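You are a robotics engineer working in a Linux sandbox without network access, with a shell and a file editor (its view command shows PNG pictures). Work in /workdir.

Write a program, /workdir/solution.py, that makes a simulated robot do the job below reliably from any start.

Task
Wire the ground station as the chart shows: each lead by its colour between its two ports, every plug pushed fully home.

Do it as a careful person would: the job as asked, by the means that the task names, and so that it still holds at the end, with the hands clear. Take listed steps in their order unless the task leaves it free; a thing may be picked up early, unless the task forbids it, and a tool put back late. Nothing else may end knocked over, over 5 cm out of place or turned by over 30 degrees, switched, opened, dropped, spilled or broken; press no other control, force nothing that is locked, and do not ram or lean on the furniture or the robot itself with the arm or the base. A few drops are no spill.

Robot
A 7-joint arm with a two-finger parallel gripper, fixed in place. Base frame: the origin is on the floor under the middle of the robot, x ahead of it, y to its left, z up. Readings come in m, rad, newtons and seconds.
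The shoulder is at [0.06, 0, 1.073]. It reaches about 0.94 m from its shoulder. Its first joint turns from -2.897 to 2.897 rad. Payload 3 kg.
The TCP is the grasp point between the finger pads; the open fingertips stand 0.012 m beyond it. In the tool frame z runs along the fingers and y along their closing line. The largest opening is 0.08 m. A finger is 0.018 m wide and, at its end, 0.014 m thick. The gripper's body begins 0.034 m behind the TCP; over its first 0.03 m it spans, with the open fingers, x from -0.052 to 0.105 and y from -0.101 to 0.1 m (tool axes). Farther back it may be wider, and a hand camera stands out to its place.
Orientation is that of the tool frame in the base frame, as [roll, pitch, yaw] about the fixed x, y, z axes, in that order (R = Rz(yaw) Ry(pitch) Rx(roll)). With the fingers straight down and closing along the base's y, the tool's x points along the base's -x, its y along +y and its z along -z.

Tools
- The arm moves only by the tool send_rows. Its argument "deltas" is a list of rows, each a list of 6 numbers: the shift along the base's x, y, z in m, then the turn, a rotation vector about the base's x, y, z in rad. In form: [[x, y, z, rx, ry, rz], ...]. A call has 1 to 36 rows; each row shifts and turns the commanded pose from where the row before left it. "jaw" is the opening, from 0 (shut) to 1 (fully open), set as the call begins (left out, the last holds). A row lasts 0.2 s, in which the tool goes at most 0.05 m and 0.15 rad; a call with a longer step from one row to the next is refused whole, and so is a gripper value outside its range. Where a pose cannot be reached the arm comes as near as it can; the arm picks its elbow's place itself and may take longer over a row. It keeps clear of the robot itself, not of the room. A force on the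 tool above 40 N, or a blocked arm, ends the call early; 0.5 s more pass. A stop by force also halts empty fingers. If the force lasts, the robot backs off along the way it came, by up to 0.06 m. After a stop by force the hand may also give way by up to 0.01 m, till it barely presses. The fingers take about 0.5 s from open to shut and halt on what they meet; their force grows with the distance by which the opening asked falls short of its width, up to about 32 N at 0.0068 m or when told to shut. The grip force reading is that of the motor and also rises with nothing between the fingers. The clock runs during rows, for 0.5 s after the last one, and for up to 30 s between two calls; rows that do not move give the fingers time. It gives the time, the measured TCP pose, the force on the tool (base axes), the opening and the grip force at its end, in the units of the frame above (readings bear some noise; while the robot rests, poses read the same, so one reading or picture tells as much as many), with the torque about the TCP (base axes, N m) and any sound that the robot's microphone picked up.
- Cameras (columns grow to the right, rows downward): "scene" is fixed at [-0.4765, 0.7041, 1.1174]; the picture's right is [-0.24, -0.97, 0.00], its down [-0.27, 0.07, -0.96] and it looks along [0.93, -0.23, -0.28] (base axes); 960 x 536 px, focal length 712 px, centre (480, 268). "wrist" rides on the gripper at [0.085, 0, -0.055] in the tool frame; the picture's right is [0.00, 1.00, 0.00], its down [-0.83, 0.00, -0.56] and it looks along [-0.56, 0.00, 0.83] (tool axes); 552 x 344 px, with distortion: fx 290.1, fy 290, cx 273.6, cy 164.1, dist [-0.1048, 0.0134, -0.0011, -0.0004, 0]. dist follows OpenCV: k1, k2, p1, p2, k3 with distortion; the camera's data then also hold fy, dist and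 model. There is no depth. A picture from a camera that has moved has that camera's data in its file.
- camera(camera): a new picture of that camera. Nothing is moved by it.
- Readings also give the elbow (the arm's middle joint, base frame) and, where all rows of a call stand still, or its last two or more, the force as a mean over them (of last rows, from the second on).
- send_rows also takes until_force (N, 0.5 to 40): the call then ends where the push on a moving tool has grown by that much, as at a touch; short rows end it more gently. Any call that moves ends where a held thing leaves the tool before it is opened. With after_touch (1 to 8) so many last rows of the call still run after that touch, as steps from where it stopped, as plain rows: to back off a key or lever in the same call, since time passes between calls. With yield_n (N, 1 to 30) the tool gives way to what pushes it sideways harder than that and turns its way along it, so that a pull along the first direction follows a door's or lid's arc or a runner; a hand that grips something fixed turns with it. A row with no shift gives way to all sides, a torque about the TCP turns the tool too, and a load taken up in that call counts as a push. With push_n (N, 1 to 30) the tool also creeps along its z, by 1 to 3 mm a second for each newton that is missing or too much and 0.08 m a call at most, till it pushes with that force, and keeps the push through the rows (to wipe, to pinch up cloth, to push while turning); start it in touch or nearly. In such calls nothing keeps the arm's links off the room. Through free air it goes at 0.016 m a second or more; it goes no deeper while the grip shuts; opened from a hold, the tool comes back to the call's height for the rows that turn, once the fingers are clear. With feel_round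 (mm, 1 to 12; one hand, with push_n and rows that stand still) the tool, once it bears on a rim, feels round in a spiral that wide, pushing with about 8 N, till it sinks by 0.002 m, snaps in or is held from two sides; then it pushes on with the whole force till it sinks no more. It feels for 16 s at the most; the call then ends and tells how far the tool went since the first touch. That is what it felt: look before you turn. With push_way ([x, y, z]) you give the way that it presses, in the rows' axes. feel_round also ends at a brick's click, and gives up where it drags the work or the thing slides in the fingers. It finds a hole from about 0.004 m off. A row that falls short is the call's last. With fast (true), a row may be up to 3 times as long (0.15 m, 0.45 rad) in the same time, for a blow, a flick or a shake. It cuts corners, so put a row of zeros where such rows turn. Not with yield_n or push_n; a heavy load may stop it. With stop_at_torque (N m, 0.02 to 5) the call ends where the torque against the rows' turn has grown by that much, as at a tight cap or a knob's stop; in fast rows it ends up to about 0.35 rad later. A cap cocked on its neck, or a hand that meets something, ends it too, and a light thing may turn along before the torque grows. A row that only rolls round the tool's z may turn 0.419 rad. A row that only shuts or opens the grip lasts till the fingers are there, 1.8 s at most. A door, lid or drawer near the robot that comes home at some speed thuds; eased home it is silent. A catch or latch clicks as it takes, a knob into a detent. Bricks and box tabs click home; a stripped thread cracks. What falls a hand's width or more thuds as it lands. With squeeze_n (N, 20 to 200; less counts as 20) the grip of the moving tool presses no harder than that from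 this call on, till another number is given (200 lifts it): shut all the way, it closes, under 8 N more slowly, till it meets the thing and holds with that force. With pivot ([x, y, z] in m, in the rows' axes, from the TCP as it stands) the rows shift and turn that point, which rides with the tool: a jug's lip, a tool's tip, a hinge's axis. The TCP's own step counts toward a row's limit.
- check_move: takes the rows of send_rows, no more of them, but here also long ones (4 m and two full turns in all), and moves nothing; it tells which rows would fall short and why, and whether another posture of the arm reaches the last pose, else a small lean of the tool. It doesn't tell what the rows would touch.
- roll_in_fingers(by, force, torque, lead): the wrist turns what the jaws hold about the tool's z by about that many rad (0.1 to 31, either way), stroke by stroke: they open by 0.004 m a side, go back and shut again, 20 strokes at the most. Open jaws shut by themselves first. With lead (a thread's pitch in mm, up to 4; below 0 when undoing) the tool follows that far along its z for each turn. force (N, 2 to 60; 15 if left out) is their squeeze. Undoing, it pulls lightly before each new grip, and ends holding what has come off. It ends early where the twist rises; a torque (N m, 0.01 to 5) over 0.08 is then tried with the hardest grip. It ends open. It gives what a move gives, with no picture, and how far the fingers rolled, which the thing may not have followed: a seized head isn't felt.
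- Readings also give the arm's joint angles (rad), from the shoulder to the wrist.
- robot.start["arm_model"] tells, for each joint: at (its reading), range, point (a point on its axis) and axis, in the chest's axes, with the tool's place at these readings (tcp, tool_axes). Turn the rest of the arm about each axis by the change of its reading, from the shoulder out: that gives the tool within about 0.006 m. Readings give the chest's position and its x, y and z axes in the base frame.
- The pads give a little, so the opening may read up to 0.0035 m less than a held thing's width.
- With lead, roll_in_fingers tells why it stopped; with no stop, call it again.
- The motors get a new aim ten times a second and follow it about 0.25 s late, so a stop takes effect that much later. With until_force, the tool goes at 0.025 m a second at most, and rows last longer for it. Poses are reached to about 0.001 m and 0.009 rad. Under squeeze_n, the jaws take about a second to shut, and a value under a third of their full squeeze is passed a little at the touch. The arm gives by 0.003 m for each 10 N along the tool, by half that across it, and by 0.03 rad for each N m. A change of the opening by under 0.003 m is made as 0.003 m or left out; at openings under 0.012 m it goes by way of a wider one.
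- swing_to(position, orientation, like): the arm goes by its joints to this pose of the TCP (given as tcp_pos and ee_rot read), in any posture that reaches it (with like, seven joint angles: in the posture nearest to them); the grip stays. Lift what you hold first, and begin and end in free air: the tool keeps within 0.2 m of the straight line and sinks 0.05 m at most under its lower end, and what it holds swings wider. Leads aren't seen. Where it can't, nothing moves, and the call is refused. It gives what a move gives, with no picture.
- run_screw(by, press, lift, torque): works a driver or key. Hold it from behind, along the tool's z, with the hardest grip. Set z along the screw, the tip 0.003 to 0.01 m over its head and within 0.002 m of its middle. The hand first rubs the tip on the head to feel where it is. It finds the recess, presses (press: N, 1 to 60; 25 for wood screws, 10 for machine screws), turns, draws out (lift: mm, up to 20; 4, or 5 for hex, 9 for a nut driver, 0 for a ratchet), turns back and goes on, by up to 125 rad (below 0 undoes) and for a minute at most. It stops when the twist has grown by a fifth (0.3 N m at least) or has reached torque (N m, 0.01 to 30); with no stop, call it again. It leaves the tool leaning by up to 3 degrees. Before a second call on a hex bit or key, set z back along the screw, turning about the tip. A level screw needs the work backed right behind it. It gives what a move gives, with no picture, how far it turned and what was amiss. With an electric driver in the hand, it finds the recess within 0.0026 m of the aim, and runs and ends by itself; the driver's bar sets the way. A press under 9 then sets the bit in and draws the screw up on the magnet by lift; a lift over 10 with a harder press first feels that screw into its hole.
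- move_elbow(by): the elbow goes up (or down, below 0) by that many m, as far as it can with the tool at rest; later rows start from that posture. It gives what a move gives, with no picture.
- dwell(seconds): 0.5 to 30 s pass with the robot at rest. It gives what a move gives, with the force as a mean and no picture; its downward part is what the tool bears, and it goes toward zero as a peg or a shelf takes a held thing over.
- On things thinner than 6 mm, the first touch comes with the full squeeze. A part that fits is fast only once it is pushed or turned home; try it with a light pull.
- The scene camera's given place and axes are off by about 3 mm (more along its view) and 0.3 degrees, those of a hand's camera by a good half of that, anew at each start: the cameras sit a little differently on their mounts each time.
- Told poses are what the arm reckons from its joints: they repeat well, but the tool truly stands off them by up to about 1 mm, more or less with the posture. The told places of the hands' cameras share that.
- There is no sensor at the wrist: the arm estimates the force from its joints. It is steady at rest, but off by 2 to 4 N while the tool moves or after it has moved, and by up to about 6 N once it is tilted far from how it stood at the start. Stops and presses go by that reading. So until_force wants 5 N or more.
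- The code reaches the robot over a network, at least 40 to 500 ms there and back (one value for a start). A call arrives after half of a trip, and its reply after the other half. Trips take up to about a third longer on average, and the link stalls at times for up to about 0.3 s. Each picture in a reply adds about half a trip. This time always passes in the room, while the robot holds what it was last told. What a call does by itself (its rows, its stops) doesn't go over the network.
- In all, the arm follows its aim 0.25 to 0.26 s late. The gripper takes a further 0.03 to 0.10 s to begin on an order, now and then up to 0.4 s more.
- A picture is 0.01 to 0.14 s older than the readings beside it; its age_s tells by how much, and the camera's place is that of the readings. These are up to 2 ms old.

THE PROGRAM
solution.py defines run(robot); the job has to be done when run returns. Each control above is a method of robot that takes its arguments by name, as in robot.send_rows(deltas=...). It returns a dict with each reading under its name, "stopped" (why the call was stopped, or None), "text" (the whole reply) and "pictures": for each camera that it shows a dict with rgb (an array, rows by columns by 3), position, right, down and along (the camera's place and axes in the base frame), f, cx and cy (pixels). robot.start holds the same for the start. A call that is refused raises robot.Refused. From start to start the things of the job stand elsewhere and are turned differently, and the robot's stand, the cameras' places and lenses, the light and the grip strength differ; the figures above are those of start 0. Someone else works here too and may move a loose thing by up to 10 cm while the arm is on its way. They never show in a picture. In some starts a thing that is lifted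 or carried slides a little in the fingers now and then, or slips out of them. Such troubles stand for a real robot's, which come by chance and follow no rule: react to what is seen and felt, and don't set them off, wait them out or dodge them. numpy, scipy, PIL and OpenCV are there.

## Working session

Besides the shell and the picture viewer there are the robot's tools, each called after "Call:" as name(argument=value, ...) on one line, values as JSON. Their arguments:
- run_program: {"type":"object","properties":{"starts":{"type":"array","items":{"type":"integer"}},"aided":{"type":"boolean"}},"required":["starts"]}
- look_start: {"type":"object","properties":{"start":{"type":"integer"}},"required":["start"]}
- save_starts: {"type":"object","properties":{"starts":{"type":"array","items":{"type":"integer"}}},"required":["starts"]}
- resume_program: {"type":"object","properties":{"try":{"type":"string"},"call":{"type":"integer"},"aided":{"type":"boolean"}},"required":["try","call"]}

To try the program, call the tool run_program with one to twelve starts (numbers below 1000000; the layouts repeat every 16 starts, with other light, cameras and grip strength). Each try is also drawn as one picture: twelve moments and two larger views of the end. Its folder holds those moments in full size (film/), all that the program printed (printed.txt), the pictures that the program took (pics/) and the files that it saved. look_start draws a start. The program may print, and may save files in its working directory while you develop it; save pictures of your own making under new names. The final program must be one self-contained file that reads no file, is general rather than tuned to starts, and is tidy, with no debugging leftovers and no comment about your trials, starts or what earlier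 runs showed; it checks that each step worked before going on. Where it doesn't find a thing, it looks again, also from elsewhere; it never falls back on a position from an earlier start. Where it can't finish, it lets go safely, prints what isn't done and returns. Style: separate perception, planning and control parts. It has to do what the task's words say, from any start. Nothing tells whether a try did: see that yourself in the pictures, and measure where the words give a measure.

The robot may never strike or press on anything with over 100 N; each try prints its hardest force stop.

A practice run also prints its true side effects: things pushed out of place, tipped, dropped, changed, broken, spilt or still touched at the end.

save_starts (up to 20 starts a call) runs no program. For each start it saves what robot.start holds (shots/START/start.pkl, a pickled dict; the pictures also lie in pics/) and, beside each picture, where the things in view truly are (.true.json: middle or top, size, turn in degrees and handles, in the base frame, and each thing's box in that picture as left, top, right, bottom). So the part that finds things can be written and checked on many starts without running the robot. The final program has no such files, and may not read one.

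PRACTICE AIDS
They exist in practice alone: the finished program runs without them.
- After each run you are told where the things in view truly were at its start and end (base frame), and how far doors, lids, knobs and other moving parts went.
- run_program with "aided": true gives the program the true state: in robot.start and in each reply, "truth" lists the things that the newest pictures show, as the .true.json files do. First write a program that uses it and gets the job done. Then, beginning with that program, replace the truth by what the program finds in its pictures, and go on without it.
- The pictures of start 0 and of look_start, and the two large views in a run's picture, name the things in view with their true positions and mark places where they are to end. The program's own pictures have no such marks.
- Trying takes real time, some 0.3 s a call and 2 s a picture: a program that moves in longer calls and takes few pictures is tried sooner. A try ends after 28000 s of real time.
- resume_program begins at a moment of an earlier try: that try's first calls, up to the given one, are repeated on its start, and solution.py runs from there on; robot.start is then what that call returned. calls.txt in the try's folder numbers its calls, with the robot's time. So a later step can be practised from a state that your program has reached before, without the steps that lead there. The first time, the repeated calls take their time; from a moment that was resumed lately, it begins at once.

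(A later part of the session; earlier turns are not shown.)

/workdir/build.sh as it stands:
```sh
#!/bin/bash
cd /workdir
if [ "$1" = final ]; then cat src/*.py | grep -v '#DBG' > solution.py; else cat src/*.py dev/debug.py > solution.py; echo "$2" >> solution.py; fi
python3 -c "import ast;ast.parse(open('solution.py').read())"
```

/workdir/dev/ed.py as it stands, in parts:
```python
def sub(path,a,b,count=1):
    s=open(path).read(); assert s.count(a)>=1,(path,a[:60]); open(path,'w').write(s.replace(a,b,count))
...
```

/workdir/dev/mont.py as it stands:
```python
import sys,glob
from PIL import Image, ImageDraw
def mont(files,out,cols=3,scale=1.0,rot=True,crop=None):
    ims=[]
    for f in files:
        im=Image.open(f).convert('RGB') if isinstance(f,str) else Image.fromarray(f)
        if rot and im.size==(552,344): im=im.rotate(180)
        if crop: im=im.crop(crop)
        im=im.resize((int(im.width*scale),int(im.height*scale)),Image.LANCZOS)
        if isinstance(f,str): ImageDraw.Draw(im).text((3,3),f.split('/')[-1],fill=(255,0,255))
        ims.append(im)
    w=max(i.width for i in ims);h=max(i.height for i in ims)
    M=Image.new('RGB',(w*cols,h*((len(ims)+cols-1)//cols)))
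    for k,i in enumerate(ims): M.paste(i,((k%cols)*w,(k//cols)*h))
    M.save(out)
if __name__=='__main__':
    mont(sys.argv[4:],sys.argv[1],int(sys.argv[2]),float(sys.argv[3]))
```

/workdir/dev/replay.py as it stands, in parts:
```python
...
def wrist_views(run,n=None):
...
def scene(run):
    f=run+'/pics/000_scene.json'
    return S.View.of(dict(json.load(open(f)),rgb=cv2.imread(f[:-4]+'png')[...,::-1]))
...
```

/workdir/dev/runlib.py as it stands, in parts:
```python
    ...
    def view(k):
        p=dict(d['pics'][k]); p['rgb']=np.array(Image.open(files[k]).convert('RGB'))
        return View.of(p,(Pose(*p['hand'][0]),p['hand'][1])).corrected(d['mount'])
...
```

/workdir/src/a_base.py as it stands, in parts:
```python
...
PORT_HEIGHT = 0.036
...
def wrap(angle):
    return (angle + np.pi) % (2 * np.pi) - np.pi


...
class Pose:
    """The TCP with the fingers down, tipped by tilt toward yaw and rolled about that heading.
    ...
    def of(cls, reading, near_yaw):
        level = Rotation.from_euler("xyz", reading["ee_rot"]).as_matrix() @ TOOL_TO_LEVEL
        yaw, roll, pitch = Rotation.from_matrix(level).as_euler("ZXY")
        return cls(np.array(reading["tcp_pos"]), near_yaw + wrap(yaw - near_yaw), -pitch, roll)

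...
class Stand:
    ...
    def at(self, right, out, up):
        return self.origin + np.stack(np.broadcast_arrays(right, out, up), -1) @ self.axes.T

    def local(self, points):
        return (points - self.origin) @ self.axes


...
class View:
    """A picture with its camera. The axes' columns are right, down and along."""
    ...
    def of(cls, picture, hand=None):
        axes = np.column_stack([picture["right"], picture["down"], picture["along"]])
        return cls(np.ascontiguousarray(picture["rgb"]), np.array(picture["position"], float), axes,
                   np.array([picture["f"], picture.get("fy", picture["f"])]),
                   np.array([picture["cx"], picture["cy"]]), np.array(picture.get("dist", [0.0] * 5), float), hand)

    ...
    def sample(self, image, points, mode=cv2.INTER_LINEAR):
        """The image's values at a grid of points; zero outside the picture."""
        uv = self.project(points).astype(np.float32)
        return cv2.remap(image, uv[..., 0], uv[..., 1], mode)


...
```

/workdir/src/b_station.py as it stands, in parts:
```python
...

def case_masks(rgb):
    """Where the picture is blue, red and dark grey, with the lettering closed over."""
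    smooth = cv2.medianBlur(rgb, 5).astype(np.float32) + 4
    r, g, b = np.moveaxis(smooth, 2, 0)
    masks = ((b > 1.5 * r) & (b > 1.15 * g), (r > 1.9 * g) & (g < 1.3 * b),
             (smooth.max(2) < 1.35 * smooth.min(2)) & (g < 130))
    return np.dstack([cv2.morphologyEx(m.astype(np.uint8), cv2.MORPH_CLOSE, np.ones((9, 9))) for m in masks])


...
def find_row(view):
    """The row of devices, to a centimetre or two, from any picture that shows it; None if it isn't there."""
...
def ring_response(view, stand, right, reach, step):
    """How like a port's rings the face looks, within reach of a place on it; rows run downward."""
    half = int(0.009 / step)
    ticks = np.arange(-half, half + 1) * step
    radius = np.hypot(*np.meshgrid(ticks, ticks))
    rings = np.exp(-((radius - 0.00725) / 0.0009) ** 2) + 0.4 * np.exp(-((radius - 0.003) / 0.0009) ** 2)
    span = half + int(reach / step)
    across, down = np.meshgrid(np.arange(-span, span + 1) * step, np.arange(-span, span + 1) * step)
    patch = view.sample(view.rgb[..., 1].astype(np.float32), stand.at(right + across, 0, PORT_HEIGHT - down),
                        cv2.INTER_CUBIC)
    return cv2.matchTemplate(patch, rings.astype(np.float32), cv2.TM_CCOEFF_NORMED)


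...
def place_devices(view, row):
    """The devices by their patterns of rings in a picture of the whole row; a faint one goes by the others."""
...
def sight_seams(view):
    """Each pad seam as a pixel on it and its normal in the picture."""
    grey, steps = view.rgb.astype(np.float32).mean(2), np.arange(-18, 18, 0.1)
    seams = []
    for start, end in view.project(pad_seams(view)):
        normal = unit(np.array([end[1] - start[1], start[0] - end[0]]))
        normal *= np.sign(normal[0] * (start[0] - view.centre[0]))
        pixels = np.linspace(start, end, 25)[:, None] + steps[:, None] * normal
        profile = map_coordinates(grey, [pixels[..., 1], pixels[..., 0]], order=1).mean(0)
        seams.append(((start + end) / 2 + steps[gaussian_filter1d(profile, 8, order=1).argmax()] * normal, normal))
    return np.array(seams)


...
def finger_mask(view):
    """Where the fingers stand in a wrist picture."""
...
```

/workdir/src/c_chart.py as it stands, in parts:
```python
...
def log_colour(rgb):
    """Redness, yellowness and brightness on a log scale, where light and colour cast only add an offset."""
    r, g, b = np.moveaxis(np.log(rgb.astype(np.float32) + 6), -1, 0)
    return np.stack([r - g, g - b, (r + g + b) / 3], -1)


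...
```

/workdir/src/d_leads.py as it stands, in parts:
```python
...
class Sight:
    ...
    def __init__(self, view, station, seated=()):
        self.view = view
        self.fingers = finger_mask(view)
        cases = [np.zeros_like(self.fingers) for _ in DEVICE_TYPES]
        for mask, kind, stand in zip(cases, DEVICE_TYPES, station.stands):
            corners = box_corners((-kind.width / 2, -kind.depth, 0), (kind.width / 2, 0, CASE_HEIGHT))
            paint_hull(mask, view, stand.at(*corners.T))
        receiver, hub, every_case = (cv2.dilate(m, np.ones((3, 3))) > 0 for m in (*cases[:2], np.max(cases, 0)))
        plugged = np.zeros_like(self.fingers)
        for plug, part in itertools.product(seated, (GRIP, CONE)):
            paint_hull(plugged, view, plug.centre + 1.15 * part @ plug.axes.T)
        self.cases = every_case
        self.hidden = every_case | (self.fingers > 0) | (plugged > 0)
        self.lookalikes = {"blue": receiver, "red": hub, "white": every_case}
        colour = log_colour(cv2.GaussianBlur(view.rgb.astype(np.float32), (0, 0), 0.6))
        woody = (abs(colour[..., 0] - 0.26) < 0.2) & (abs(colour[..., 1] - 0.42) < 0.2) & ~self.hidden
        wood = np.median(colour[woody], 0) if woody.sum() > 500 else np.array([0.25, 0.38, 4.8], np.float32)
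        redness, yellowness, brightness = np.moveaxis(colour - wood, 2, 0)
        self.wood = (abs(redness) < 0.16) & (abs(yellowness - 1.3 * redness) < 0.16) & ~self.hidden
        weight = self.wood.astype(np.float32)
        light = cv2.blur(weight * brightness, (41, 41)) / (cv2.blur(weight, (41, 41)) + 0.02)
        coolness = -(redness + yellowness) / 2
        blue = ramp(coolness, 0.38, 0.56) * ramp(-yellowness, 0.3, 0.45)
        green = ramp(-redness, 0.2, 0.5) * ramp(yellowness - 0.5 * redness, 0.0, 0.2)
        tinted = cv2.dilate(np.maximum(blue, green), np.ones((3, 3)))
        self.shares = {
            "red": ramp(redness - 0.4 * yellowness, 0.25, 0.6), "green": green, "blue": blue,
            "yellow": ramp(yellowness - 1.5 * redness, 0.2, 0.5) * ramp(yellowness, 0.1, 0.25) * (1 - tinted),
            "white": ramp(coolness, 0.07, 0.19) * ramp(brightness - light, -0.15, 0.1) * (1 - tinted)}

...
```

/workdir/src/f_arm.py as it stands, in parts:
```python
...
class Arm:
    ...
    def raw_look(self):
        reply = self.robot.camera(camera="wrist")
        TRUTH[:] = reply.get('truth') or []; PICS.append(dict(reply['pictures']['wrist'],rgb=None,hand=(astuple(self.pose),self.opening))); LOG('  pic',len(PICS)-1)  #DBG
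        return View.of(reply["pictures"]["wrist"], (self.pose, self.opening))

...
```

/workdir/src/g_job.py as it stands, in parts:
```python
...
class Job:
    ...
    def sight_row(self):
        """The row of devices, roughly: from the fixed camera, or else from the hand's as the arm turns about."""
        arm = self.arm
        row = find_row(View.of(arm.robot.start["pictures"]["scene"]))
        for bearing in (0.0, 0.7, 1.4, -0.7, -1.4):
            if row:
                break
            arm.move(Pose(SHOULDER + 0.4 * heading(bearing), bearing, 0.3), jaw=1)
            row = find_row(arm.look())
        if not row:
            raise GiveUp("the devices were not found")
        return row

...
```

Call:
save_starts(starts=[1120,1121,1122,1123,1124,1125,1126,1127,1128,1129,1130,1131,1132,1133,1134,1135,1136,1137,1138,1139])

```text
shots/1120: start.pkl, pics/000_scene.true.json, pics/000_wrist.true.json
shots/1121: start.pkl, pics/000_scene.true.json, pics/000_wrist.true.json
shots/1122: start.pkl, pics/000_scene.true.json, pics/000_wrist.true.json
shots/1123: start.pkl, pics/000_scene.true.json, pics/000_wrist.true.json
shots/1124: start.pkl, pics/000_scene.true.json, pics/000_wrist.true.json
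shots/1125: start.pkl, pics/000_scene.true.json, pics/000_wrist.true.json
shots/1126: start.pkl, pics/000_scene.true.json, pics/000_wrist.true.json
shots/1127: start.pkl, pics/000_scene.true.json, pics/000_wrist.true.json
shots/1128: start.pkl, pics/000_scene.true.json, pics/000_wrist.true.json
shots/1129: start.pkl, pics/000_scene.true.json, pics/000_wrist.true.json
shots/1130: start.pkl, pics/000_scene.true.json, pics/000_wrist.true.json
shots/1131: start.pkl, pics/000_scene.true.json, pics/000_wrist.true.json
shots/1132: start.pkl, pics/000_scene.true.json, pics/000_wrist.true.json
shots/1133: start.pkl, pics/000_scene.true.json, pics/000_wrist.true.json
shots/1134: start.pkl, pics/000_scene.true.json, pics/000_wrist.true.json
shots/1135: start.pkl, pics/000_scene.true.json, pics/000_wrist.true.json
shots/1136: start.pkl, pics/000_scene.true.json, pics/000_wrist.true.json
shots/1137: start.pkl, pics/000_scene.true.json, pics/000_wrist.true.json
shots/1138: start.pkl, pics/000_scene.true.json, pics/000_wrist.true.json
shots/1139: start.pkl, pics/000_scene.true.json, pics/000_wrist.true.json
```

Call:
save_starts(starts=[1140,1141,1142,1143,1144,1145,1146,1147,1148,1149,1150,1151,1152,1153,1154,1155,1156,1157,1158,1159])

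```text
shots/1140: start.pkl, pics/000_scene.true.json, pics/000_wrist.true.json
shots/1141: start.pkl, pics/000_scene.true.json, pics/000_wrist.true.json
shots/1142: start.pkl, pics/000_scene.true.json, pics/000_wrist.true.json
shots/1143: start.pkl, pics/000_scene.true.json, pics/000_wrist.true.json
shots/1144: start.pkl, pics/000_scene.true.json, pics/000_wrist.true.json
shots/1145: start.pkl, pics/000_scene.true.json, pics/000_wrist.true.json
shots/1146: start.pkl, pics/000_scene.true.json, pics/000_wrist.true.json
shots/1147: start.pkl, pics/000_scene.true.json, pics/000_wrist.true.json
shots/1148: start.pkl, pics/000_scene.true.json, pics/000_wrist.true.json
shots/1149: start.pkl, pics/000_scene.true.json, pics/000_wrist.true.json
shots/1150: start.pkl, pics/000_scene.true.json, pics/000_wrist.true.json
shots/1151: start.pkl, pics/000_scene.true.json, pics/000_wrist.true.json
shots/1152: start.pkl, pics/000_scene.true.json, pics/000_wrist.true.json
shots/1153: start.pkl, pics/000_scene.true.json, pics/000_wrist.true.json
shots/1154: start.pkl, pics/000_scene.true.json, pics/000_wrist.true.json
shots/1155: start.pkl, pics/000_scene.true.json, pics/000_wrist.true.json
shots/1156: start.pkl, pics/000_scene.true.json, pics/000_wrist.true.json
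shots/1157: start.pkl, pics/000_scene.true.json, pics/000_wrist.true.json
shots/1158: start.pkl, pics/000_scene.true.json, pics/000_wrist.true.json
shots/1159: start.pkl, pics/000_scene.true.json, pics/000_wrist.true.json
```

Call:
save_starts(starts=[1160,1161,1162,1163,1164,1165,1166,1167,1168,1169,1170,1171,1172,1173,1174,1175,1176,1177,1178,1179])

```text
shots/1160: start.pkl, pics/000_scene.true.json, pics/000_wrist.true.json
shots/1161: start.pkl, pics/000_scene.true.json, pics/000_wrist.true.json
shots/1162: start.pkl, pics/000_scene.true.json, pics/000_wrist.true.json
shots/1163: start.pkl, pics/000_scene.true.json, pics/000_wrist.true.json
shots/1164: start.pkl, pics/000_scene.true.json, pics/000_wrist.true.json
shots/1165: start.pkl, pics/000_scene.true.json, pics/000_wrist.true.json
shots/1166: start.pkl, pics/000_scene.true.json, pics/000_wrist.true.json
shots/1167: start.pkl, pics/000_scene.true.json, pics/000_wrist.true.json
shots/1168: start.pkl, pics/000_scene.true.json, pics/000_wrist.true.json
shots/1169: start.pkl, pics/000_scene.true.json, pics/000_wrist.true.json
shots/1170: start.pkl, pics/000_scene.true.json, pics/000_wrist.true.json
shots/1171: start.pkl, pics/000_scene.true.json, pics/000_wrist.true.json
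shots/1172: start.pkl, pics/000_scene.true.json, pics/000_wrist.true.json
shots/1173: start.pkl, pics/000_scene.true.json, pics/000_wrist.true.json
shots/1174: start.pkl, pics/000_scene.true.json, pics/000_wrist.true.json
shots/1175: start.pkl, pics/000_scene.true.json, pics/000_wrist.true.json
shots/1176: start.pkl, pics/000_scene.true.json, pics/000_wrist.true.json
shots/1177: start.pkl, pics/000_scene.true.json, pics/000_wrist.true.json
shots/1178: start.pkl, pics/000_scene.true.json, pics/000_wrist.true.json
shots/1179: start.pkl, pics/000_scene.true.json, pics/000_wrist.true.json
```

Call:
save_starts(starts=[1180,1181,1182,1183,1184,1185,1186,1187,1188,1189,1190,1191,1192,1193,1194,1195,1196,1197,1198,1199])

```text
shots/1180: start.pkl, pics/000_scene.true.json, pics/000_wrist.true.json
shots/1181: start.pkl, pics/000_scene.true.json, pics/000_wrist.true.json
shots/1182: start.pkl, pics/000_scene.true.json, pics/000_wrist.true.json
shots/1183: start.pkl, pics/000_scene.true.json, pics/000_wrist.true.json
shots/1184: start.pkl, pics/000_scene.true.json, pics/000_wrist.true.json
shots/1185: start.pkl, pics/000_scene.true.json, pics/000_wrist.true.json
shots/1186: start.pkl, pics/000_scene.true.json, pics/000_wrist.true.json
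shots/1187: start.pkl, pics/000_scene.true.json, pics/000_wrist.true.json
shots/1188: start.pkl, pics/000_scene.true.json, pics/000_wrist.true.json
shots/1189: start.pkl, pics/000_scene.true.json, pics/000_wrist.true.json
shots/1190: start.pkl, pics/000_scene.true.json, pics/000_wrist.true.json
shots/1191: start.pkl, pics/000_scene.true.json, pics/000_wrist.true.json
shots/1192: start.pkl, pics/000_scene.true.json, pics/000_wrist.true.json
shots/1193: start.pkl, pics/000_scene.true.json, pics/000_wrist.true.json
shots/1194: start.pkl, pics/000_scene.true.json, pics/000_wrist.true.json
shots/1195: start.pkl, pics/000_scene.true.json, pics/000_wrist.true.json
shots/1196: start.pkl, pics/000_scene.true.json, pics/000_wrist.true.json
shots/1197: start.pkl, pics/000_scene.true.json, pics/000_wrist.true.json
shots/1198: start.pkl, pics/000_scene.true.json, pics/000_wrist.true.json
shots/1199: start.pkl, pics/000_scene.true.json, pics/000_wrist.true.json
```

```bash
cd /workdir; cat > dev/t16.py <<'E'
from replay import *
from mont import mont
import pickle,os
from PIL import Image,ImageDraw
rows={}
for d in sorted(glob.glob('/workdir/shots/*')):
    n=int(d.split('/')[-1]); st=pickle.load(open(d+'/start.pkl','rb'))
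    v=S.View.of(st['pictures']['wrist'],(S.Pose.of(st,0),st['gripper_width']))
    fm=S.finger_mask(v); m=cv2.erode(fm,np.ones((9,9)))>0
    c=S.log_colour(v.rgb); f=m&(c[...,2]>np.percentile(c[m][:,2],45))&(v.rgb.max(2)<245)
    g=v.rgb.astype(np.float32).mean(2)
    grain=np.median(abs(g-cv2.GaussianBlur(g,(0,0),2))[f])*1.48
    gs=cv2.GaussianBlur(g,(0,0),0.5); gr=np.hypot(cv2.Sobel(gs,-1,1,0),cv2.Sobel(gs,-1,0,1)); g2=cv2.GaussianBlur(g,(0,0),2); gr2=np.hypot(cv2.Sobel(g2,-1,1,0),cv2.Sobel(g2,-1,0,1))
    e=cv2.dilate(fm,np.ones((5,5)))>0
    sharp=np.percentile(gr[e],98)/np.percentile(gr2[e],98)
    sc=S.log_colour(st['pictures']['scene']['rgb']).reshape(-1,3); sb=sc[sc[:,2]>np.percentile(sc[:,2],75)]
    rows[n]=[*np.median(c[f],0),grain,sharp,*np.median(sb,0),v.focal[0]]
A=np.array(list(rows.values())); print(len(A)); print(A.mean(0)); print(A.std(0))
ext=[]
for k,name in enumerate('red yellow bright grain sharp Sred Syellow Sbright f'.split()):
    o=sorted((round(float(c[k]),2),s) for s,c in rows.items()); print(name,o[:5],o[-5:])
    if k<5: ext+=[o[0][1],o[-1][1]]
ims=[]
for n in ext:
    im=Image.open(f'/workdir/shots/{n}/pics/000_wrist.png').convert('RGB').rotate(180); ImageDraw.Draw(im).text((200,3),str(n),fill=(255,0,255)); ims.append(np.array(im))
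mont(ims,'/tmp/m.png',3,0.8,rot=False)
E
cd dev; python3 t16.py
```

```text
236
[  0.0085   0.0271   5.0069   1.9962   1.888    0.0184   0.0335   5.3477 290.1   ]
[0.0367 0.0342 0.1205 0.5527 0.1637 0.0324 0.0308 0.0867 0.    ]
red [(-0.08, 1017), (-0.07, 16), (-0.07, 1129), (-0.06, 1007), (-0.06, 1013)] [(0.08, 1135), (0.09, 30), (0.09, 1033), (0.09, 1106), (0.26, 1097)]
yellow [(-0.07, 1017), (-0.05, 1058), (-0.05, 1088), (-0.05, 1137), (-0.04, 1008)] [(0.1, 34), (0.1, 1079), (0.1, 1121), (0.12, 1118), (0.18, 1097)]
bright [(4.51, 1044), (4.6, 1175), (4.67, 1195), (4.74, 1011), (4.74, 1078)] [(5.27, 15), (5.27, 1148), (5.3, 1028), (5.35, 1174), (5.48, 8)]
grain [(1.06, 1153), (1.12, 5), (1.13, 1178), (1.19, 30), (1.19, 31)] [(3.26, 1138), (3.29, 1196), (3.3, 1113), (3.4, 1016), (3.46, 1040)]
sharp [(1.56, 1111), (1.58, 1059), (1.59, 1033), (1.6, 1028), (1.61, 1087)] [(2.22, 1000), (2.23, 39), (2.23, 1171), (2.25, 26), (2.26, 1035)]
Sred [(-0.08, 1028), (-0.07, 1008), (-0.07, 1029), (-0.06, 28), (-0.06, 1092)] [(0.09, 42), (0.09, 1033), (0.1, 1005), (0.1, 1100), (0.1, 1132)]
Syellow [(-0.05, 1008), (-0.05, 1028), (-0.03, 1000), (-0.03, 1068), (-0.03, 1134)] [(0.1, 1132), (0.11, 1005), (0.11, 1121), (0.12, 42), (0.12, 1173)]
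Sbright [(4.99, 1063), (5.12, 1123), (5.17, 1081), (5.17, 1142), (5.18, 1062)] [(5.52, 1171), (5.54, 5), (5.54, 1093), (5.55, 1076), (5.55, 1106)]
f [(290.1, 0), (290.1, 1), (290.1, 2), (290.1, 3), (290.1, 4)] [(290.1, 1195), (290.1, 1196), (290.1, 1197), (290.1, 1198), (290.1, 1199)]
```

View /tmp/m.png

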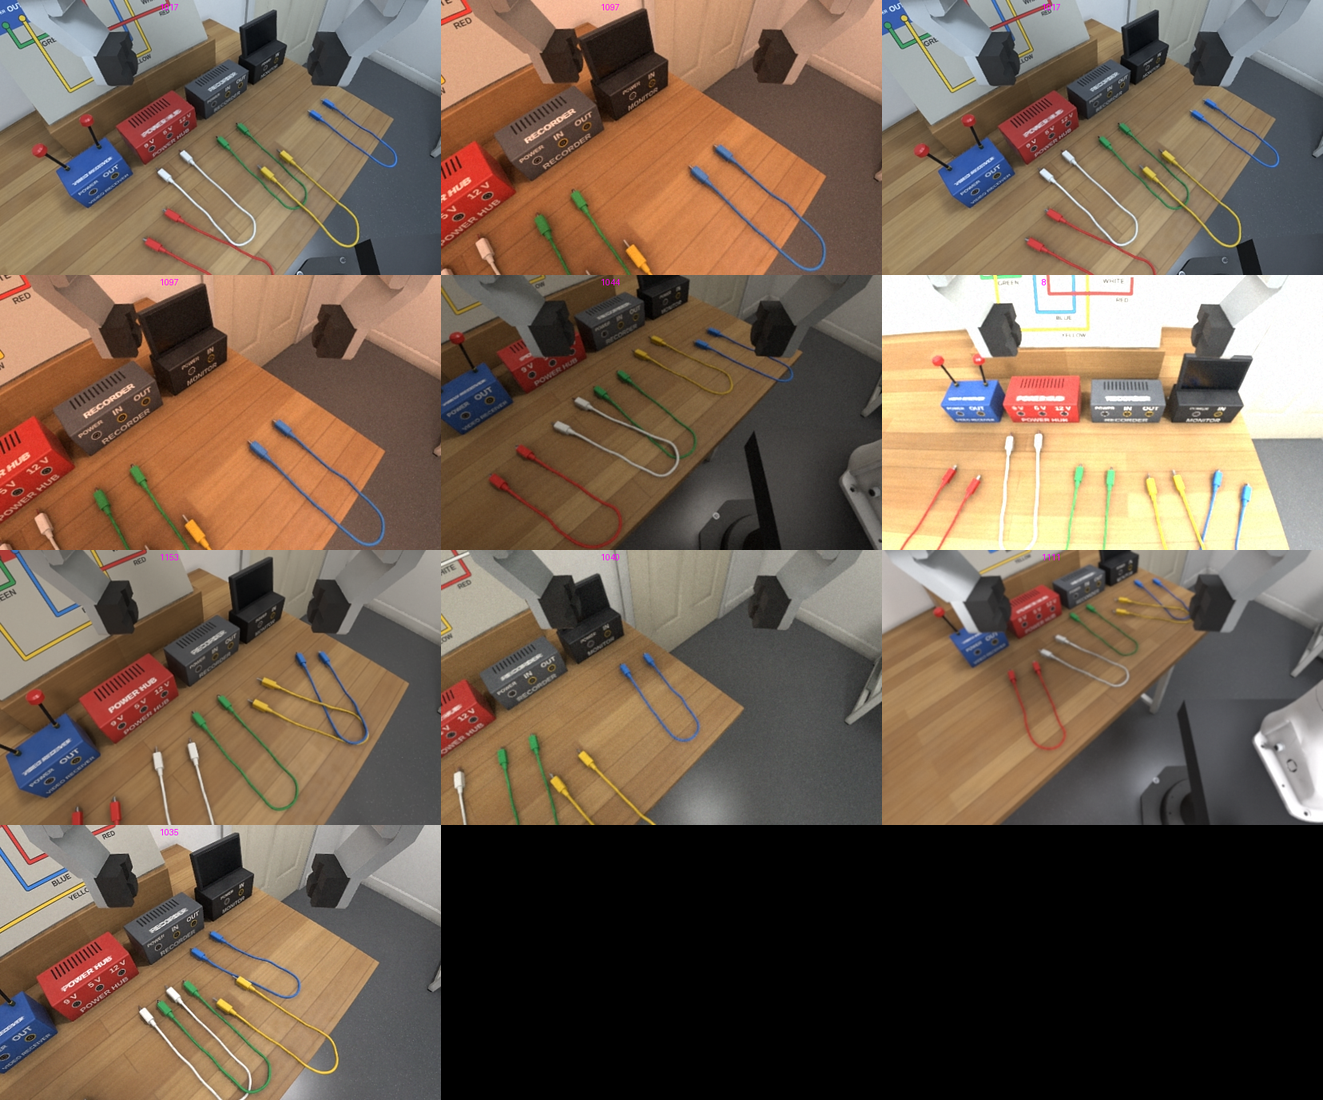

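```bash
cd /workdir && cat dev/ed.py; cat dev/debug.py | head -60; cat > dev/t17.py <<'E'
from replay import *
import pickle
rows={};R2={}
for d in sorted(glob.glob('/workdir/shots/*')):
    n=int(d.split('/')[-1]); st=pickle.load(open(d+'/start.pkl','rb'))
    v=S.View.of(st['pictures']['wrist'],(S.Pose.of(st,0),st['gripper_width']))
    m=cv2.erode(S.finger_mask(v),np.ones((9,9)))>0
    px=v.rgb[m].astype(float); g=px.mean(1)
    un=px[px.max(1)<250]
    sc=st['pictures']['scene']['rgb'].reshape(-1,3).astype(float); sg=sc.mean(1)
    su=sc[sc.max(1)<250]; sb=su[su.mean(1)>np.percentile(su.mean(1),75)]
    rows[n]=[*np.median(un/un.mean(1,keepdims=True),0),*np.percentile(g,[10,20,50,80]),len(un)/len(px),*np.median(sb/sb.mean(1,keepdims=True),0),*np.percentile(sg,[10,20,50,80])]
A=np.array(list(rows.values())); print(np.median(A,0)); print(A.std(0))
for n in (8,1097,1044,1174,1175,1063,1106): print(n,np.array(rows[n]).round(2))
for run in ('042_start280','029_start232','029_start234'):
    for v in wrist_views('/workdir/runs/'+run,16)[::2]:
        m=cv2.erode(S.finger_mask(v),np.ones((9,9)))>0
        px=v.rgb[m].astype(float); g=px.mean(1); un=px[px.max(1)<250]
        print(run,np.array([*np.median(un/un.mean(1,keepdims=True),0),*np.percentile(g,[10,20,50,80])]).round(2))
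E
cd dev; python3 t17.py
```

```text
def sub(path,a,b,count=1):
    s=open(path).read(); assert s.count(a)>=1,(path,a[:60]); open(path,'w').write(s.replace(a,b,count))
def between(path,start,end,new):
    s=open(path).read(); i=s.index(start); j=s.index(end,i) if end else len(s); open(path,'w').write(s[:i]+new+s[j:])
A,B,C,D,E,F,G=['/workdir/src/'+n+'.py' for n in 'a_base b_station c_chart d_leads e_plan f_arm g_job'.split()]

import pickle, traceback
TRUTH, PICS, MAPS, STATE, LINES = [], [], [], {}, []
def LOG(*a):
    LINES.append(' '.join(str(x) for x in a))
def SHOW(st,p):
    l=st.row.local(p.centre)*1e3
    return f"({l[0]:.0f},{l[1]:.0f} y{np.degrees(wrap(p.yaw-st.row.yaw)):.0f}"+(f" z{l[2]:.0f} p{np.degrees(p.pitch):.0f}" if l[2]>7.3 else "")+f" m{p.match*100:.0f})"
def VERSUS(colour,centre,axes):
    T=[t for t in TRUTH if t['name']==colour+' plug']
    if not T: return ''
    mid=centre+axes[:,0]*(0.001 if colour in('white','yellow') else -0.001)
    t=min(T,key=lambda t:np.linalg.norm(t['centre']-mid)); yaw=np.arctan2(axes[1,0],axes[0,0])
    e=Stand(np.array(t['centre']),yaw).local(mid)*1e3
    return f"[err r{e[0]:.1f} o{e[1]:.1f} u{e[2]:.1f} yaw{np.degrees(wrap(yaw-np.radians(t['yaw']+90))):.0f} pitch{np.degrees(np.arcsin(axes[2,0])):.1f} true tilt{t['tilt']}]"
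def HOLD(h,pose):
    return f'{(h.offset*1e3).round(1)} {np.degrees(h.pitch):.0f}'
_run=run
def run(robot):
    try:
        _run(robot)
    except Exception:
        LOG(traceback.format_exc()); print(traceback.format_exc()[-500:])
    job=STATE.pop('job')
    print('seated',job.planner and len(job.planner.seated),'t',job.arm.reading['time_s'],'surveys',len(MAPS))
    open('log.txt','w').write('\n'.join(LINES)+'\n')
    pickle.dump(dict(STATE,pics=PICS),open('state.pkl','wb'))
    ims=[]
    for M in MAPS:
        right,out=np.meshgrid(np.arange(-0.3,0.68,0.0022),np.arange(-0.03,0.39,0.0022)); P=M.row.at(right,out,0.003)
        im=np.zeros(P.shape,np.uint8); near=np.full(right.shape,9.)
        for s in M.sights:
            d=np.linalg.norm(P-s.view.position,axis=2); use=(s.view.sample((1-s.fingers).astype(np.float32),P)>0.99)&(d<near)
            im[use]=s.view.sample(s.view.rgb,P)[use]; near[use]=d[use]
        cv2.putText(im,str(len(ims)),(5,20),0,0.7,(255,0,255),2); ims.append(im)
    if ims:
        ims+=[0*ims[0]]*(-len(ims)%4)
        cv2.imwrite('maps.png',np.vstack([np.hstack(ims[k:k+4]) for k in range(0,len(ims),4)])[...,::-1])
[  1.0203   1.0054   0.9726  40.6667  46.8333 128.     153.6667   1.       1.0253   1.0046   0.9699  61.8333  84.5    137.6667 193.    ]
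[ 0.0373  0.0089  0.0356  6.6772  7.6266 17.5788 20.7511  0.0298  0.0317  0.0083  0.0307 11.4568 10.2219 15.2447 17.7024]
8 [  1.     1.01   0.99  81.33  89.   235.33 254.67   0.55   1.01   1.01   0.98  86.    97.67 155.67 198.33]
1097 [  1.26   0.96   0.78  40.    45.   120.   142.33   1.     0.97   1.01   1.02  64.33  78.   128.33 176.  ]
1044 [  1.04   1.01   0.94  20.67  25.33  71.    96.33   1.     1.03   1.01   0.95  56.    90.67 140.33 189.33]
1174 [  1.02   1.     0.98  68.33  73.   189.33 211.33   0.95   0.98   1.01   1.01  78.    87.33 146.   174.67]
1175 [  1.08   1.     0.92  23.33  27.67  84.   101.33   1.     1.07   1.     0.93  55.67  80.33 130.33 187.67]
1063 [  1.     1.01   0.99  42.    46.67 132.33 150.67   1.     1.05   1.02   0.93  38.33  57.    96.33 134.33]
1106 [  1.1    0.99   0.91  48.33  53.   149.33 175.67   1.     1.04   1.01   0.95  74.67 120.33 175.67 239.67]
042_start280 [  0.85   1.03   1.12  32.    35.33 103.   121.67]
042_start280 [  0.88   1.03   1.09  33.33  37.33 109.   123.  ]
042_start280 [  0.89   1.03   1.08  32.33  35.33 108.33 119.  ]
042_start280 [  0.84   1.03   1.13  46.67  53.   126.67 182.67]
042_start280 [  0.87   1.03   1.1   34.33  38.33 109.   124.  ]
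042_start280 [  0.88   1.03   1.09  30.67  33.    95.33 108.33]
042_start280 [  0.87   1.03   1.1   35.67  39.   103.33 136.  ]
042_start280 [  0.89   1.03   1.08  32.33  35.33 103.67 116.33]
029_start232 [  1.03   1.     0.97  38.67  42.33 115.67 140.67]
029_start232 [  1.1    0.99   0.92  36.67  38.33 117.   126.  ]
029_start232 [  1.09   1.     0.91  35.33  37.33 114.67 125.  ]
029_start232 [  1.01   1.     0.98  48.33  58.   120.67 203.33]
029_start232 [  1.07   1.     0.93  41.1   45.53 131.67 145.67]
029_start232 [  1.01   1.     1.    54.    63.67 141.33 212.  ]
029_start232 [  1.01   1.     0.99  45.33  50.67 115.33 187.33]
029_start232 [  1.13   0.99   0.89  58.67  79.   120.33 129.33]
029_start234 [  1.15   0.98   0.88  47.67  54.33 137.   164.8 ]
029_start234 [  1.2    0.97   0.83  41.33  48.   119.   133.67]
029_start234 [  1.19   0.97   0.84  40.67  45.33 119.   131.67]
029_start234 [  1.15   0.98   0.87  43.67  55.   110.33 153.  ]
029_start234 [  1.19   0.97   0.83  39.    46.67 113.   135.33]
029_start234 [  1.13   0.98   0.89  58.33  70.   143.67 211.  ]
029_start234 [  1.13   0.97   0.89  53.33  66.33 150.33 215.33]
029_start234 [  1.19   0.97   0.84  63.67 100.   127.67 191.33]
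```

```bash
cd /workdir/dev && python3 - <<'E'
from ed import *
sub(B,'''def case_masks(rgb):
    """Where the picture is blue, red and dark grey, with the lettering closed over."""
    smooth = cv2.medianBlur(rgb, 5).astype(np.float32) + 4
''','''def balanced(view):
    """The view without its camera's colour cast and at the usual brightness.

    The grey to go by is that of the fingers or, for the fixed camera, that of the walls and the robot.
    """
    if view.hand:
        greys, usual = cv2.erode(finger_mask(view), np.ones((9, 9))) > 0, (126, 122, 116)
    else:
        brightness = view.rgb.mean(2)
        greys, usual = brightness >= np.percentile(brightness, 75), (208, 204, 198)
    return replace(view, rgb=(view.rgb * (usual / np.median(view.rgb[greys], 0).clip(1))).astype(np.float32))


def case_masks(rgb):
    """Where the picture is blue, red and dark grey, with the lettering closed over."""
    smooth = cv2.medianBlur(rgb, 5) + 4
''')
sub(B,'view.sample(view.rgb[..., 1].astype(np.float32), stand.at(right + across, 0, PORT_HEIGHT - down),\n                        cv2.INTER_CUBIC)','view.sample(view.rgb[..., 1], stand.at(right + across, 0, PORT_HEIGHT - down), cv2.INTER_CUBIC)')
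sub(B,'view.rgb.astype(np.float32).mean(2)','view.rgb.mean(2)')
sub(C,'np.log(rgb.astype(np.float32) + 6)','np.log(rgb.clip(0) + 6)')
sub(D,'cv2.GaussianBlur(view.rgb.astype(np.float32), (0, 0), 0.6)','cv2.GaussianBlur(view.rgb, (0, 0), 0.6)')
sub(F,'return View.of(reply["pictures"]["wrist"], (self.pose, self.opening))','return balanced(View.of(reply["pictures"]["wrist"], (self.pose, self.opening)))')
sub(G,'find_row(View.of(arm.robot.start["pictures"]["scene"]))','find_row(balanced(View.of(arm.robot.start["pictures"]["scene"])))')
sub('/workdir/dev/debug.py','im[use]=s.view.sample(s.view.rgb,P)[use]','im[use]=s.view.sample(s.view.rgb,P)[use].clip(0,255)')
E
cd /workdir; grep -n "\.rgb" src/*.py | cut -c1-170; ./build.sh final
cat > dev/t18.py <<'E'
# rough row from scene and wrist pictures against the measured station of each run
from replay import *
import pickle,os,time
out=[]
seen=set()
for run in sorted(glob.glob('/workdir/runs/0*'))[::-1]:
    n=int(run.split('start')[1])
    if n in seen or not os.path.exists(run+'/pics/000_scene.json') or int(run.split('/')[-1][:3])<13: continue
    seen.add(n)
    v=S.balanced(wrist_views(run,2)[0]); a=S.find_row(S.balanced(scene(run))); b=S.find_row(v)
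    st=S.place_devices(v,b); r=st.row
    f=lambda s:'None' if s is None else np.append(r.local(s.origin)[:2]*1e3,np.degrees(S.wrap(s.yaw-r.yaw))).round(0)
    print(n,f(a),f(b),round(np.degrees(r.yaw),1),np.array([r.local(s.origin)[:2]-(k.middle,0) for s,k in zip(st.stands,S.DEVICE_TYPES)]).ravel().__mul__(1e3).round())
E
cd dev; python3 t18.py
```

```text
src/a_base.py:176:        return margin < u < self.rgb.shape[1] - margin and margin < v < self.rgb.shape[0] - margin
src/b_station.py:47:        brightness = view.rgb.mean(2)
src/b_station.py:49:    return replace(view, rgb=(view.rgb * (usual / np.median(view.rgb[greys], 0).clip(1))).astype(np.float32))
src/b_station.py:78:    masks = case_masks(view.rgb)
src/b_station.py:109:    patch = view.sample(view.rgb[..., 1], stand.at(right + across, 0, PORT_HEIGHT - down), cv2.INTER_CUBIC)
src/b_station.py:166:    grey, steps = view.rgb.mean(2), np.arange(-18, 18, 0.1)
src/b_station.py:210:    mask = np.zeros(view.rgb.shape[:2], np.uint8)
src/c_chart.py:29:    card = log_colour(view.sample(view.rgb, station.row.at(right, -0.14 - 0.42 * rise, 0.09 + 0.9 * rise),
src/d_leads.py:67:        colour = log_colour(cv2.GaussianBlur(view.rgb, (0, 0), 0.6))
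287 [ 2. -1.  1.] [2. 4. 1.] 45.2 [-0. -0. -1.  0. -2.  1. -2.  0.]
286 [-6.  1.  1.] [-1.  7.  1.] 45.1 [-0. -0. -2.  0. -4.  0. -5.  0.]
285 [-1.  8.  1.] [ 1. -1. -1.] 44.7 [-0.  0.  1.  0.  1.  0.  1. -0.]
284 [-9. -6. -1.] [-1. -3. -1.] 44.8 [-0.  0. -0.  0. -2.  0. -3. -0.]
283 [ 0. 14.  1.] [-2.  5.  1.] 45.1 [-0. -0. -0.  0. -2. -0. -4.  0.]
282 [ 7. 12.  1.] [-2.  3.  1.] 45.0 [-0. -0.  2.  1.  3.  0.  5.  0.]
281 [2. 6. 1.] [5. 4. 1.] 45.1 [-0. -0.  2.  0.  3.  0.  4.  0.]
280 [-4. -4.  0.] [-0.  0.  0.] -0.1 [-0. -0. -0. -0. -1.  0. -2.  0.]
279 [-6.  5.  1.] [-1.  5.  1.] 45.2 [-0. -0. -3.  0. -6.  0. -8.  0.]
278 [ 6.  6. -1.] [2. 6. 1.] 44.9 [-0. -0. -0.  0. -1. -0. -2.  0.]
277 [4. 3. 1.] [-3. -3. -1.] 44.8 [-0.  0. -3. -0. -5. -0. -8. -0.]
276 [10. -8.  1.] [1. 6. 1.] 45.0 [-0. -0.  1.  0.  1.  0. -0.  0.]
275 [-9. -4.  1.] [-0.  5.  1.] 45.1 [-0. -0. -3.  0. -6.  0. -8.  0.]
274 [-13.  14.   1.] [2. 6. 1.] 44.9 [-0. -0.  0.  0. -1.  1. -1.  0.]
273 [-3. 11.  1.] [-1. -4. -1.] 45.0 [-0.  0.  0.  0.  1.  1.  3. -0.]
272 [-2.  4.  1.] [1. 2. 1.] 45.4 [-0. -0. -1.  0. -1. -0. -1.  0.]
252 [-4.  4.  1.] [2. 4. 1.] 45.3 [-0. -0.  1. -0.  2.  0.  4.  0.]
249 [-1. 13.  1.] [ 3. -5. -1.] 44.7 [-0.  0.  1.  0.  3.  0.  4. -0.]
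248 [ 0.  2. -0.] [ 0. -2. -0.] 0.1 [-0.  0.  0.  0.  0.  0.  2. -0.]
244 [25.  1.  1.] [-0.  4.  1.] 45.1 [-0. -0.  0. -0. -0.  0.  0.  0.]
242 [ -1. -12.  -1.] [-2.  3.  1.] 45.4 [-0. -0. -1.  0. -2.  1. -1.  0.]
240 [-6. 10.  1.] [3. 7. 1.] 44.8 [-0. -0.  2.  0.  3. -1.  3.  0.]
270 [13.  7.  1.] [5. 4. 1.] 45.0 [-0. -0.  1.  0.  2.  0.  5.  0.]
267 [-7.  6.  1.] [2. 4. 1.] 45.3 [-0. -0.  0.  0.  1.  0.  2.  0.]
255 [-17. -16.  -1.] [-1.  4.  1.] 45.1 [-0. -0. -2.  1. -4.  0. -7.  0.]
254 [9. 2. 1.] [-3.  2.  1.] 45.4 [-0. -0. -2.  0. -4.  0. -4.  0.]
251 [ 9. -1. -1.] [ 1. -4. -1.] 45.0 [-0.  0.  2.  0.  3.  1.  5. -0.]
246 [4. 5. 1.] [1. 2. 1.] 45.0 [-0. -0.  1. -0.  2. -0.  3.  0.]
239 [2. 7. 1.] [ 1. -5. -1.] 44.7 [-0.  0.  3. -0.  5.  0.  6. -0.]
238 [-8.  9.  1.] [4. 4. 1.] 45.1 [-0. -0.  1.  0.  2. -0.  4.  0.]
237 [ -5. -13.  -1.] [2. 5. 1.] 44.9 [-0. -0.  1.  0.  1. -0.  1.  0.]
236 [-5. -5.  1.] [-5.  6.  1.] 44.9 [-0. -0. -2.  0. -5. -0. -8.  0.]
235 [ 5.  3. -1.] [1. 9. 1.] 44.7 [-0. -0.  2.  0.  2.  0.  1.  0.]
234 [3. 7. 1.] [1. 5. 1.] 45.3 [-0. -0. -1.  0. -3.  0. -4.  0.]
233 [  4. -10.  -1.] [-4.  5.  1.] 45.2 [-0. -0. -2.  0. -4.  0. -5.  0.]
232 [ 4. -2.  0.] [5. 2. 0.] -0.4 [-0. -0.  2. -0.  3. -0.  3.  0.]
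231 [ 7. 10.  1.] [1. 4. 1.] 45.2 [-0. -0.  2.  1.  4. -0.  5.  0.]
230 [-16.  -9.  -1.] [-0.  6.  1.] 45.0 [-0. -0.  0.  0.  0.  0.  1.  0.]
229 [-7.  1. -1.] [ 1. -2. -1.] 44.7 [-0.  0.  2. -0.  3.  1.  3. -0.]
228 [ 2. 11.  1.] [-1.  2.  1.] 45.1 [-0. -0.  1.  0.  3. -0.  4.  0.]
227 [-10.   3.   1.] [-0. -3. -1.] 44.8 [-0.  0.  1.  0.  1.  1.  2. -0.]
226 [-6. -4. -1.] [ 0. -4. -1.] 44.8 [-0.  0.  1.  0.  0.  0. -0. -0.]
225 [-2.  7.  1.] [1. 4. 1.] 45.1 [-0. -0. -1.  0. -1.  0. -1.  0.]
224 [-5. -1.  1.] [1. 4. 1.] 45.2 [-0. -0. -0.  0. -0.  0.  1.  0.]
216 [-5.  2. -0.] [ 3. -2. -0.] 0.1 [-0.  0. -0.  0.  0.  0.  0. -0.]
212 [-7. -4. -1.] [-1. -4. -1.] 44.8 [-0.  0. -1.  0. -3.  0. -5. -0.]
211 [-6. -8. -1.] [-1.  7.  1.] 45.0 [-0. -0. -1.  0. -2.  0. -3.  0.]
209 [ 3. 14.  1.] [3. 2. 1.] 45.2 [-0. -0.  1. -0.  3.  0.  6.  0.]
207 [11. 10.  1.] [-1.  5.  1.] 45.0 [-0. -0. -1. -0. -1.  0. -2.  0.]
193 [ 0. 11.  1.] [3. 2. 1.] 45.2 [-0. -0.  1.  0.  3.  0.  5.  0.]
202 [-6.  8.  1.] [-3.  5.  1.] 45.1 [-0. -0. -1.  0. -3.  0. -5.  0.]
199 [-3.  5.  1.] [ 1. -1. -1.] 44.6 [-0.  0.  1.  0.  1.  0.  1. -0.]
198 [-10.   2.   1.] [-1.  5.  1.] 45.0 [-0. -0. -2. -0. -4. -0. -5.  0.]
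182 [10. 18.  1.] [2. 4. 1.] 45.1 [-0. -0. -0.  0. -0. -0.  0.  0.]
190 [-9.  7.  1.] [-1.  5.  1.] 45.0 [-0. -0. -1.  0. -2. -0. -4.  0.]
189 [-11.   7.   1.] [1. 7. 1.] 45.1 [-0. -0. -1.  1. -1.  0. -2.  0.]
187 [2. 5. 1.] [-3.  5.  1.] 45.1 [-0. -0. -1.  0. -3.  0. -4.  0.]
185 [-17.  -1.   1.] [ 1. -4. -1.] 45.0 [-0.  0.  0. -0.  1.  0.  1. -0.]
179 [-11.   7.   1.] [-4. -2. -1.] 44.6 [-0.  0. -1.  0. -2.  0. -4. -0.]
170 [ 2. -6.  1.] [-1.  2.  1.] 45.4 [-0. -0. -1.  0. -3.  0. -3.  0.]
168 [-9. -2. -0.] [-1. -2. -0.] 0.1 [-0.  0. -2.  0. -4.  0. -6. -0.]
172 [ 1. 11.  1.] [ 2. -4. -1.] 44.5 [-0.  0.  3.  0.  4. -0.  4. -0.]
167 [7. 4. 1.] [-0. -3. -1.] 44.8 [-0.  0.  1.  0.  1.  0.  0. -0.]
165 [-3. 12.  1.] [3. 6. 1.] 44.8 [-0. -0.  2. -0.  3. -0.  3.  0.]
164 [-2.  7.  1.] [1. 4. 1.] 45.1 [-0. -0. -1.  0. -2.  0. -4.  0.]
162 [-6.  9.  1.] [0. 4. 1.] 45.1 [-0. -0.  1.  0.  2.  0.  4.  0.]
160 [-1.  2.  1.] [2. 4. 1.] 45.0 [-0. -0.  0.  0. -0.  0.  0.  0.]
149 [-7.  6. -1.] [-0.  1.  1.] 45.5 [-0. -0. -2. -0. -3.  0. -4.  0.]
148 [ 4. -9.  1.] [2. 5. 1.] 45.1 [-0. -0. -1. -0. -2. -0. -2.  0.]
146 [1. 5. 1.] [-2.  2.  1.] 45.1 [-0. -0. -0.  0. -0.  0. -1.  0.]
144 [ 7. -6.  1.] [1. 5. 1.] 45.1 [-0. -0. -1.  0. -2.  0. -3.  0.]
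143 [15. 21.  1.] [-2.  4.  1.] 45.0 [-0. -0. -1. -0. -1.  0. -1.  0.]
142 [-7. 12.  1.] [2. 4. 1.] 44.9 [-0. -0. -1.  0. -2.  0. -3.  0.]
141 [-4. -7. -1.] [-3.  5.  1.] 45.0 [-0. -0. -2.  0. -4.  0. -6.  0.]
139 [2. 3. 1.] [-4.  3.  1.] 45.2 [-0. -0. -1. -0. -2.  0. -3.  0.]
137 [-7.  7.  1.] [-0. -2. -1.] 44.7 [-0.  0. -0.  0. -1.  0. -3. -0.]
136 [-4. -2.  0.] [-0.  2.  0.] -0.0 [-0. -0. -1. -0. -2.  0. -2.  0.]
131 [ 2. -4.  1.] [-1.  4.  1.] 44.9 [-0. -0. -1.  1. -2.  0. -4.  0.]
129 [-30. -21.  -1.] [2. 5. 1.] 45.2 [-0. -0.  1.  0.  3.  0.  5.  0.]
124 [-8. -5.  1.] [0. 4. 1.] 45.2 [-0. -0. -3.  0. -6.  0. -7.  0.]
118 [-4. 10.  1.] [ 0. -2. -1.] 44.7 [-0.  0.  0.  0.  0. -0. -1. -0.]
126 [-7. -1. -1.] [-0.  5.  1.] 45.2 [-0. -0. -0.  0. -1. -0. -1.  0.]
125 [-1. 12.  1.] [2. 4. 1.] 45.1 [-0. -0.  1.  0.  1. -0.  2.  0.]
122 [-4. 17.  1.] [1. 6. 1.] 44.9 [-0. -0. -0. -0. -0. -0. -1.  0.]
121 [-8. -5. -1.] [ 1. -2. -1.] 44.9 [-0.  0.  1.  0.  3.  0.  4. -0.]
120 [ 5. -4.  0.] [1. 0. 0.] -0.2 [-0. -0. -1.  0. -2.  0. -3.  0.]
119 [ 6. 25.  1.] [3. 5. 1.] 45.0 [-0. -0.  0. -0.  1. -0.  1.  0.]
117 [12. -1.  1.] [1. 4. 1.] 45.2 [-0. -0. -1.  0. -2. -0. -3.  0.]
116 [16. -3.  1.] [2. 5. 1.] 45.3 [-0. -0. -2. -0. -2.  0. -1.  0.]
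114 [4. 8. 1.] [2. 5. 1.] 44.9 [-0. -0. -1. -0. -2.  0. -2.  0.]
112 [-4. 19.  1.] [-1.  5.  1.] 45.2 [-0. -0. -1.  0. -3. -0. -4.  0.]
```

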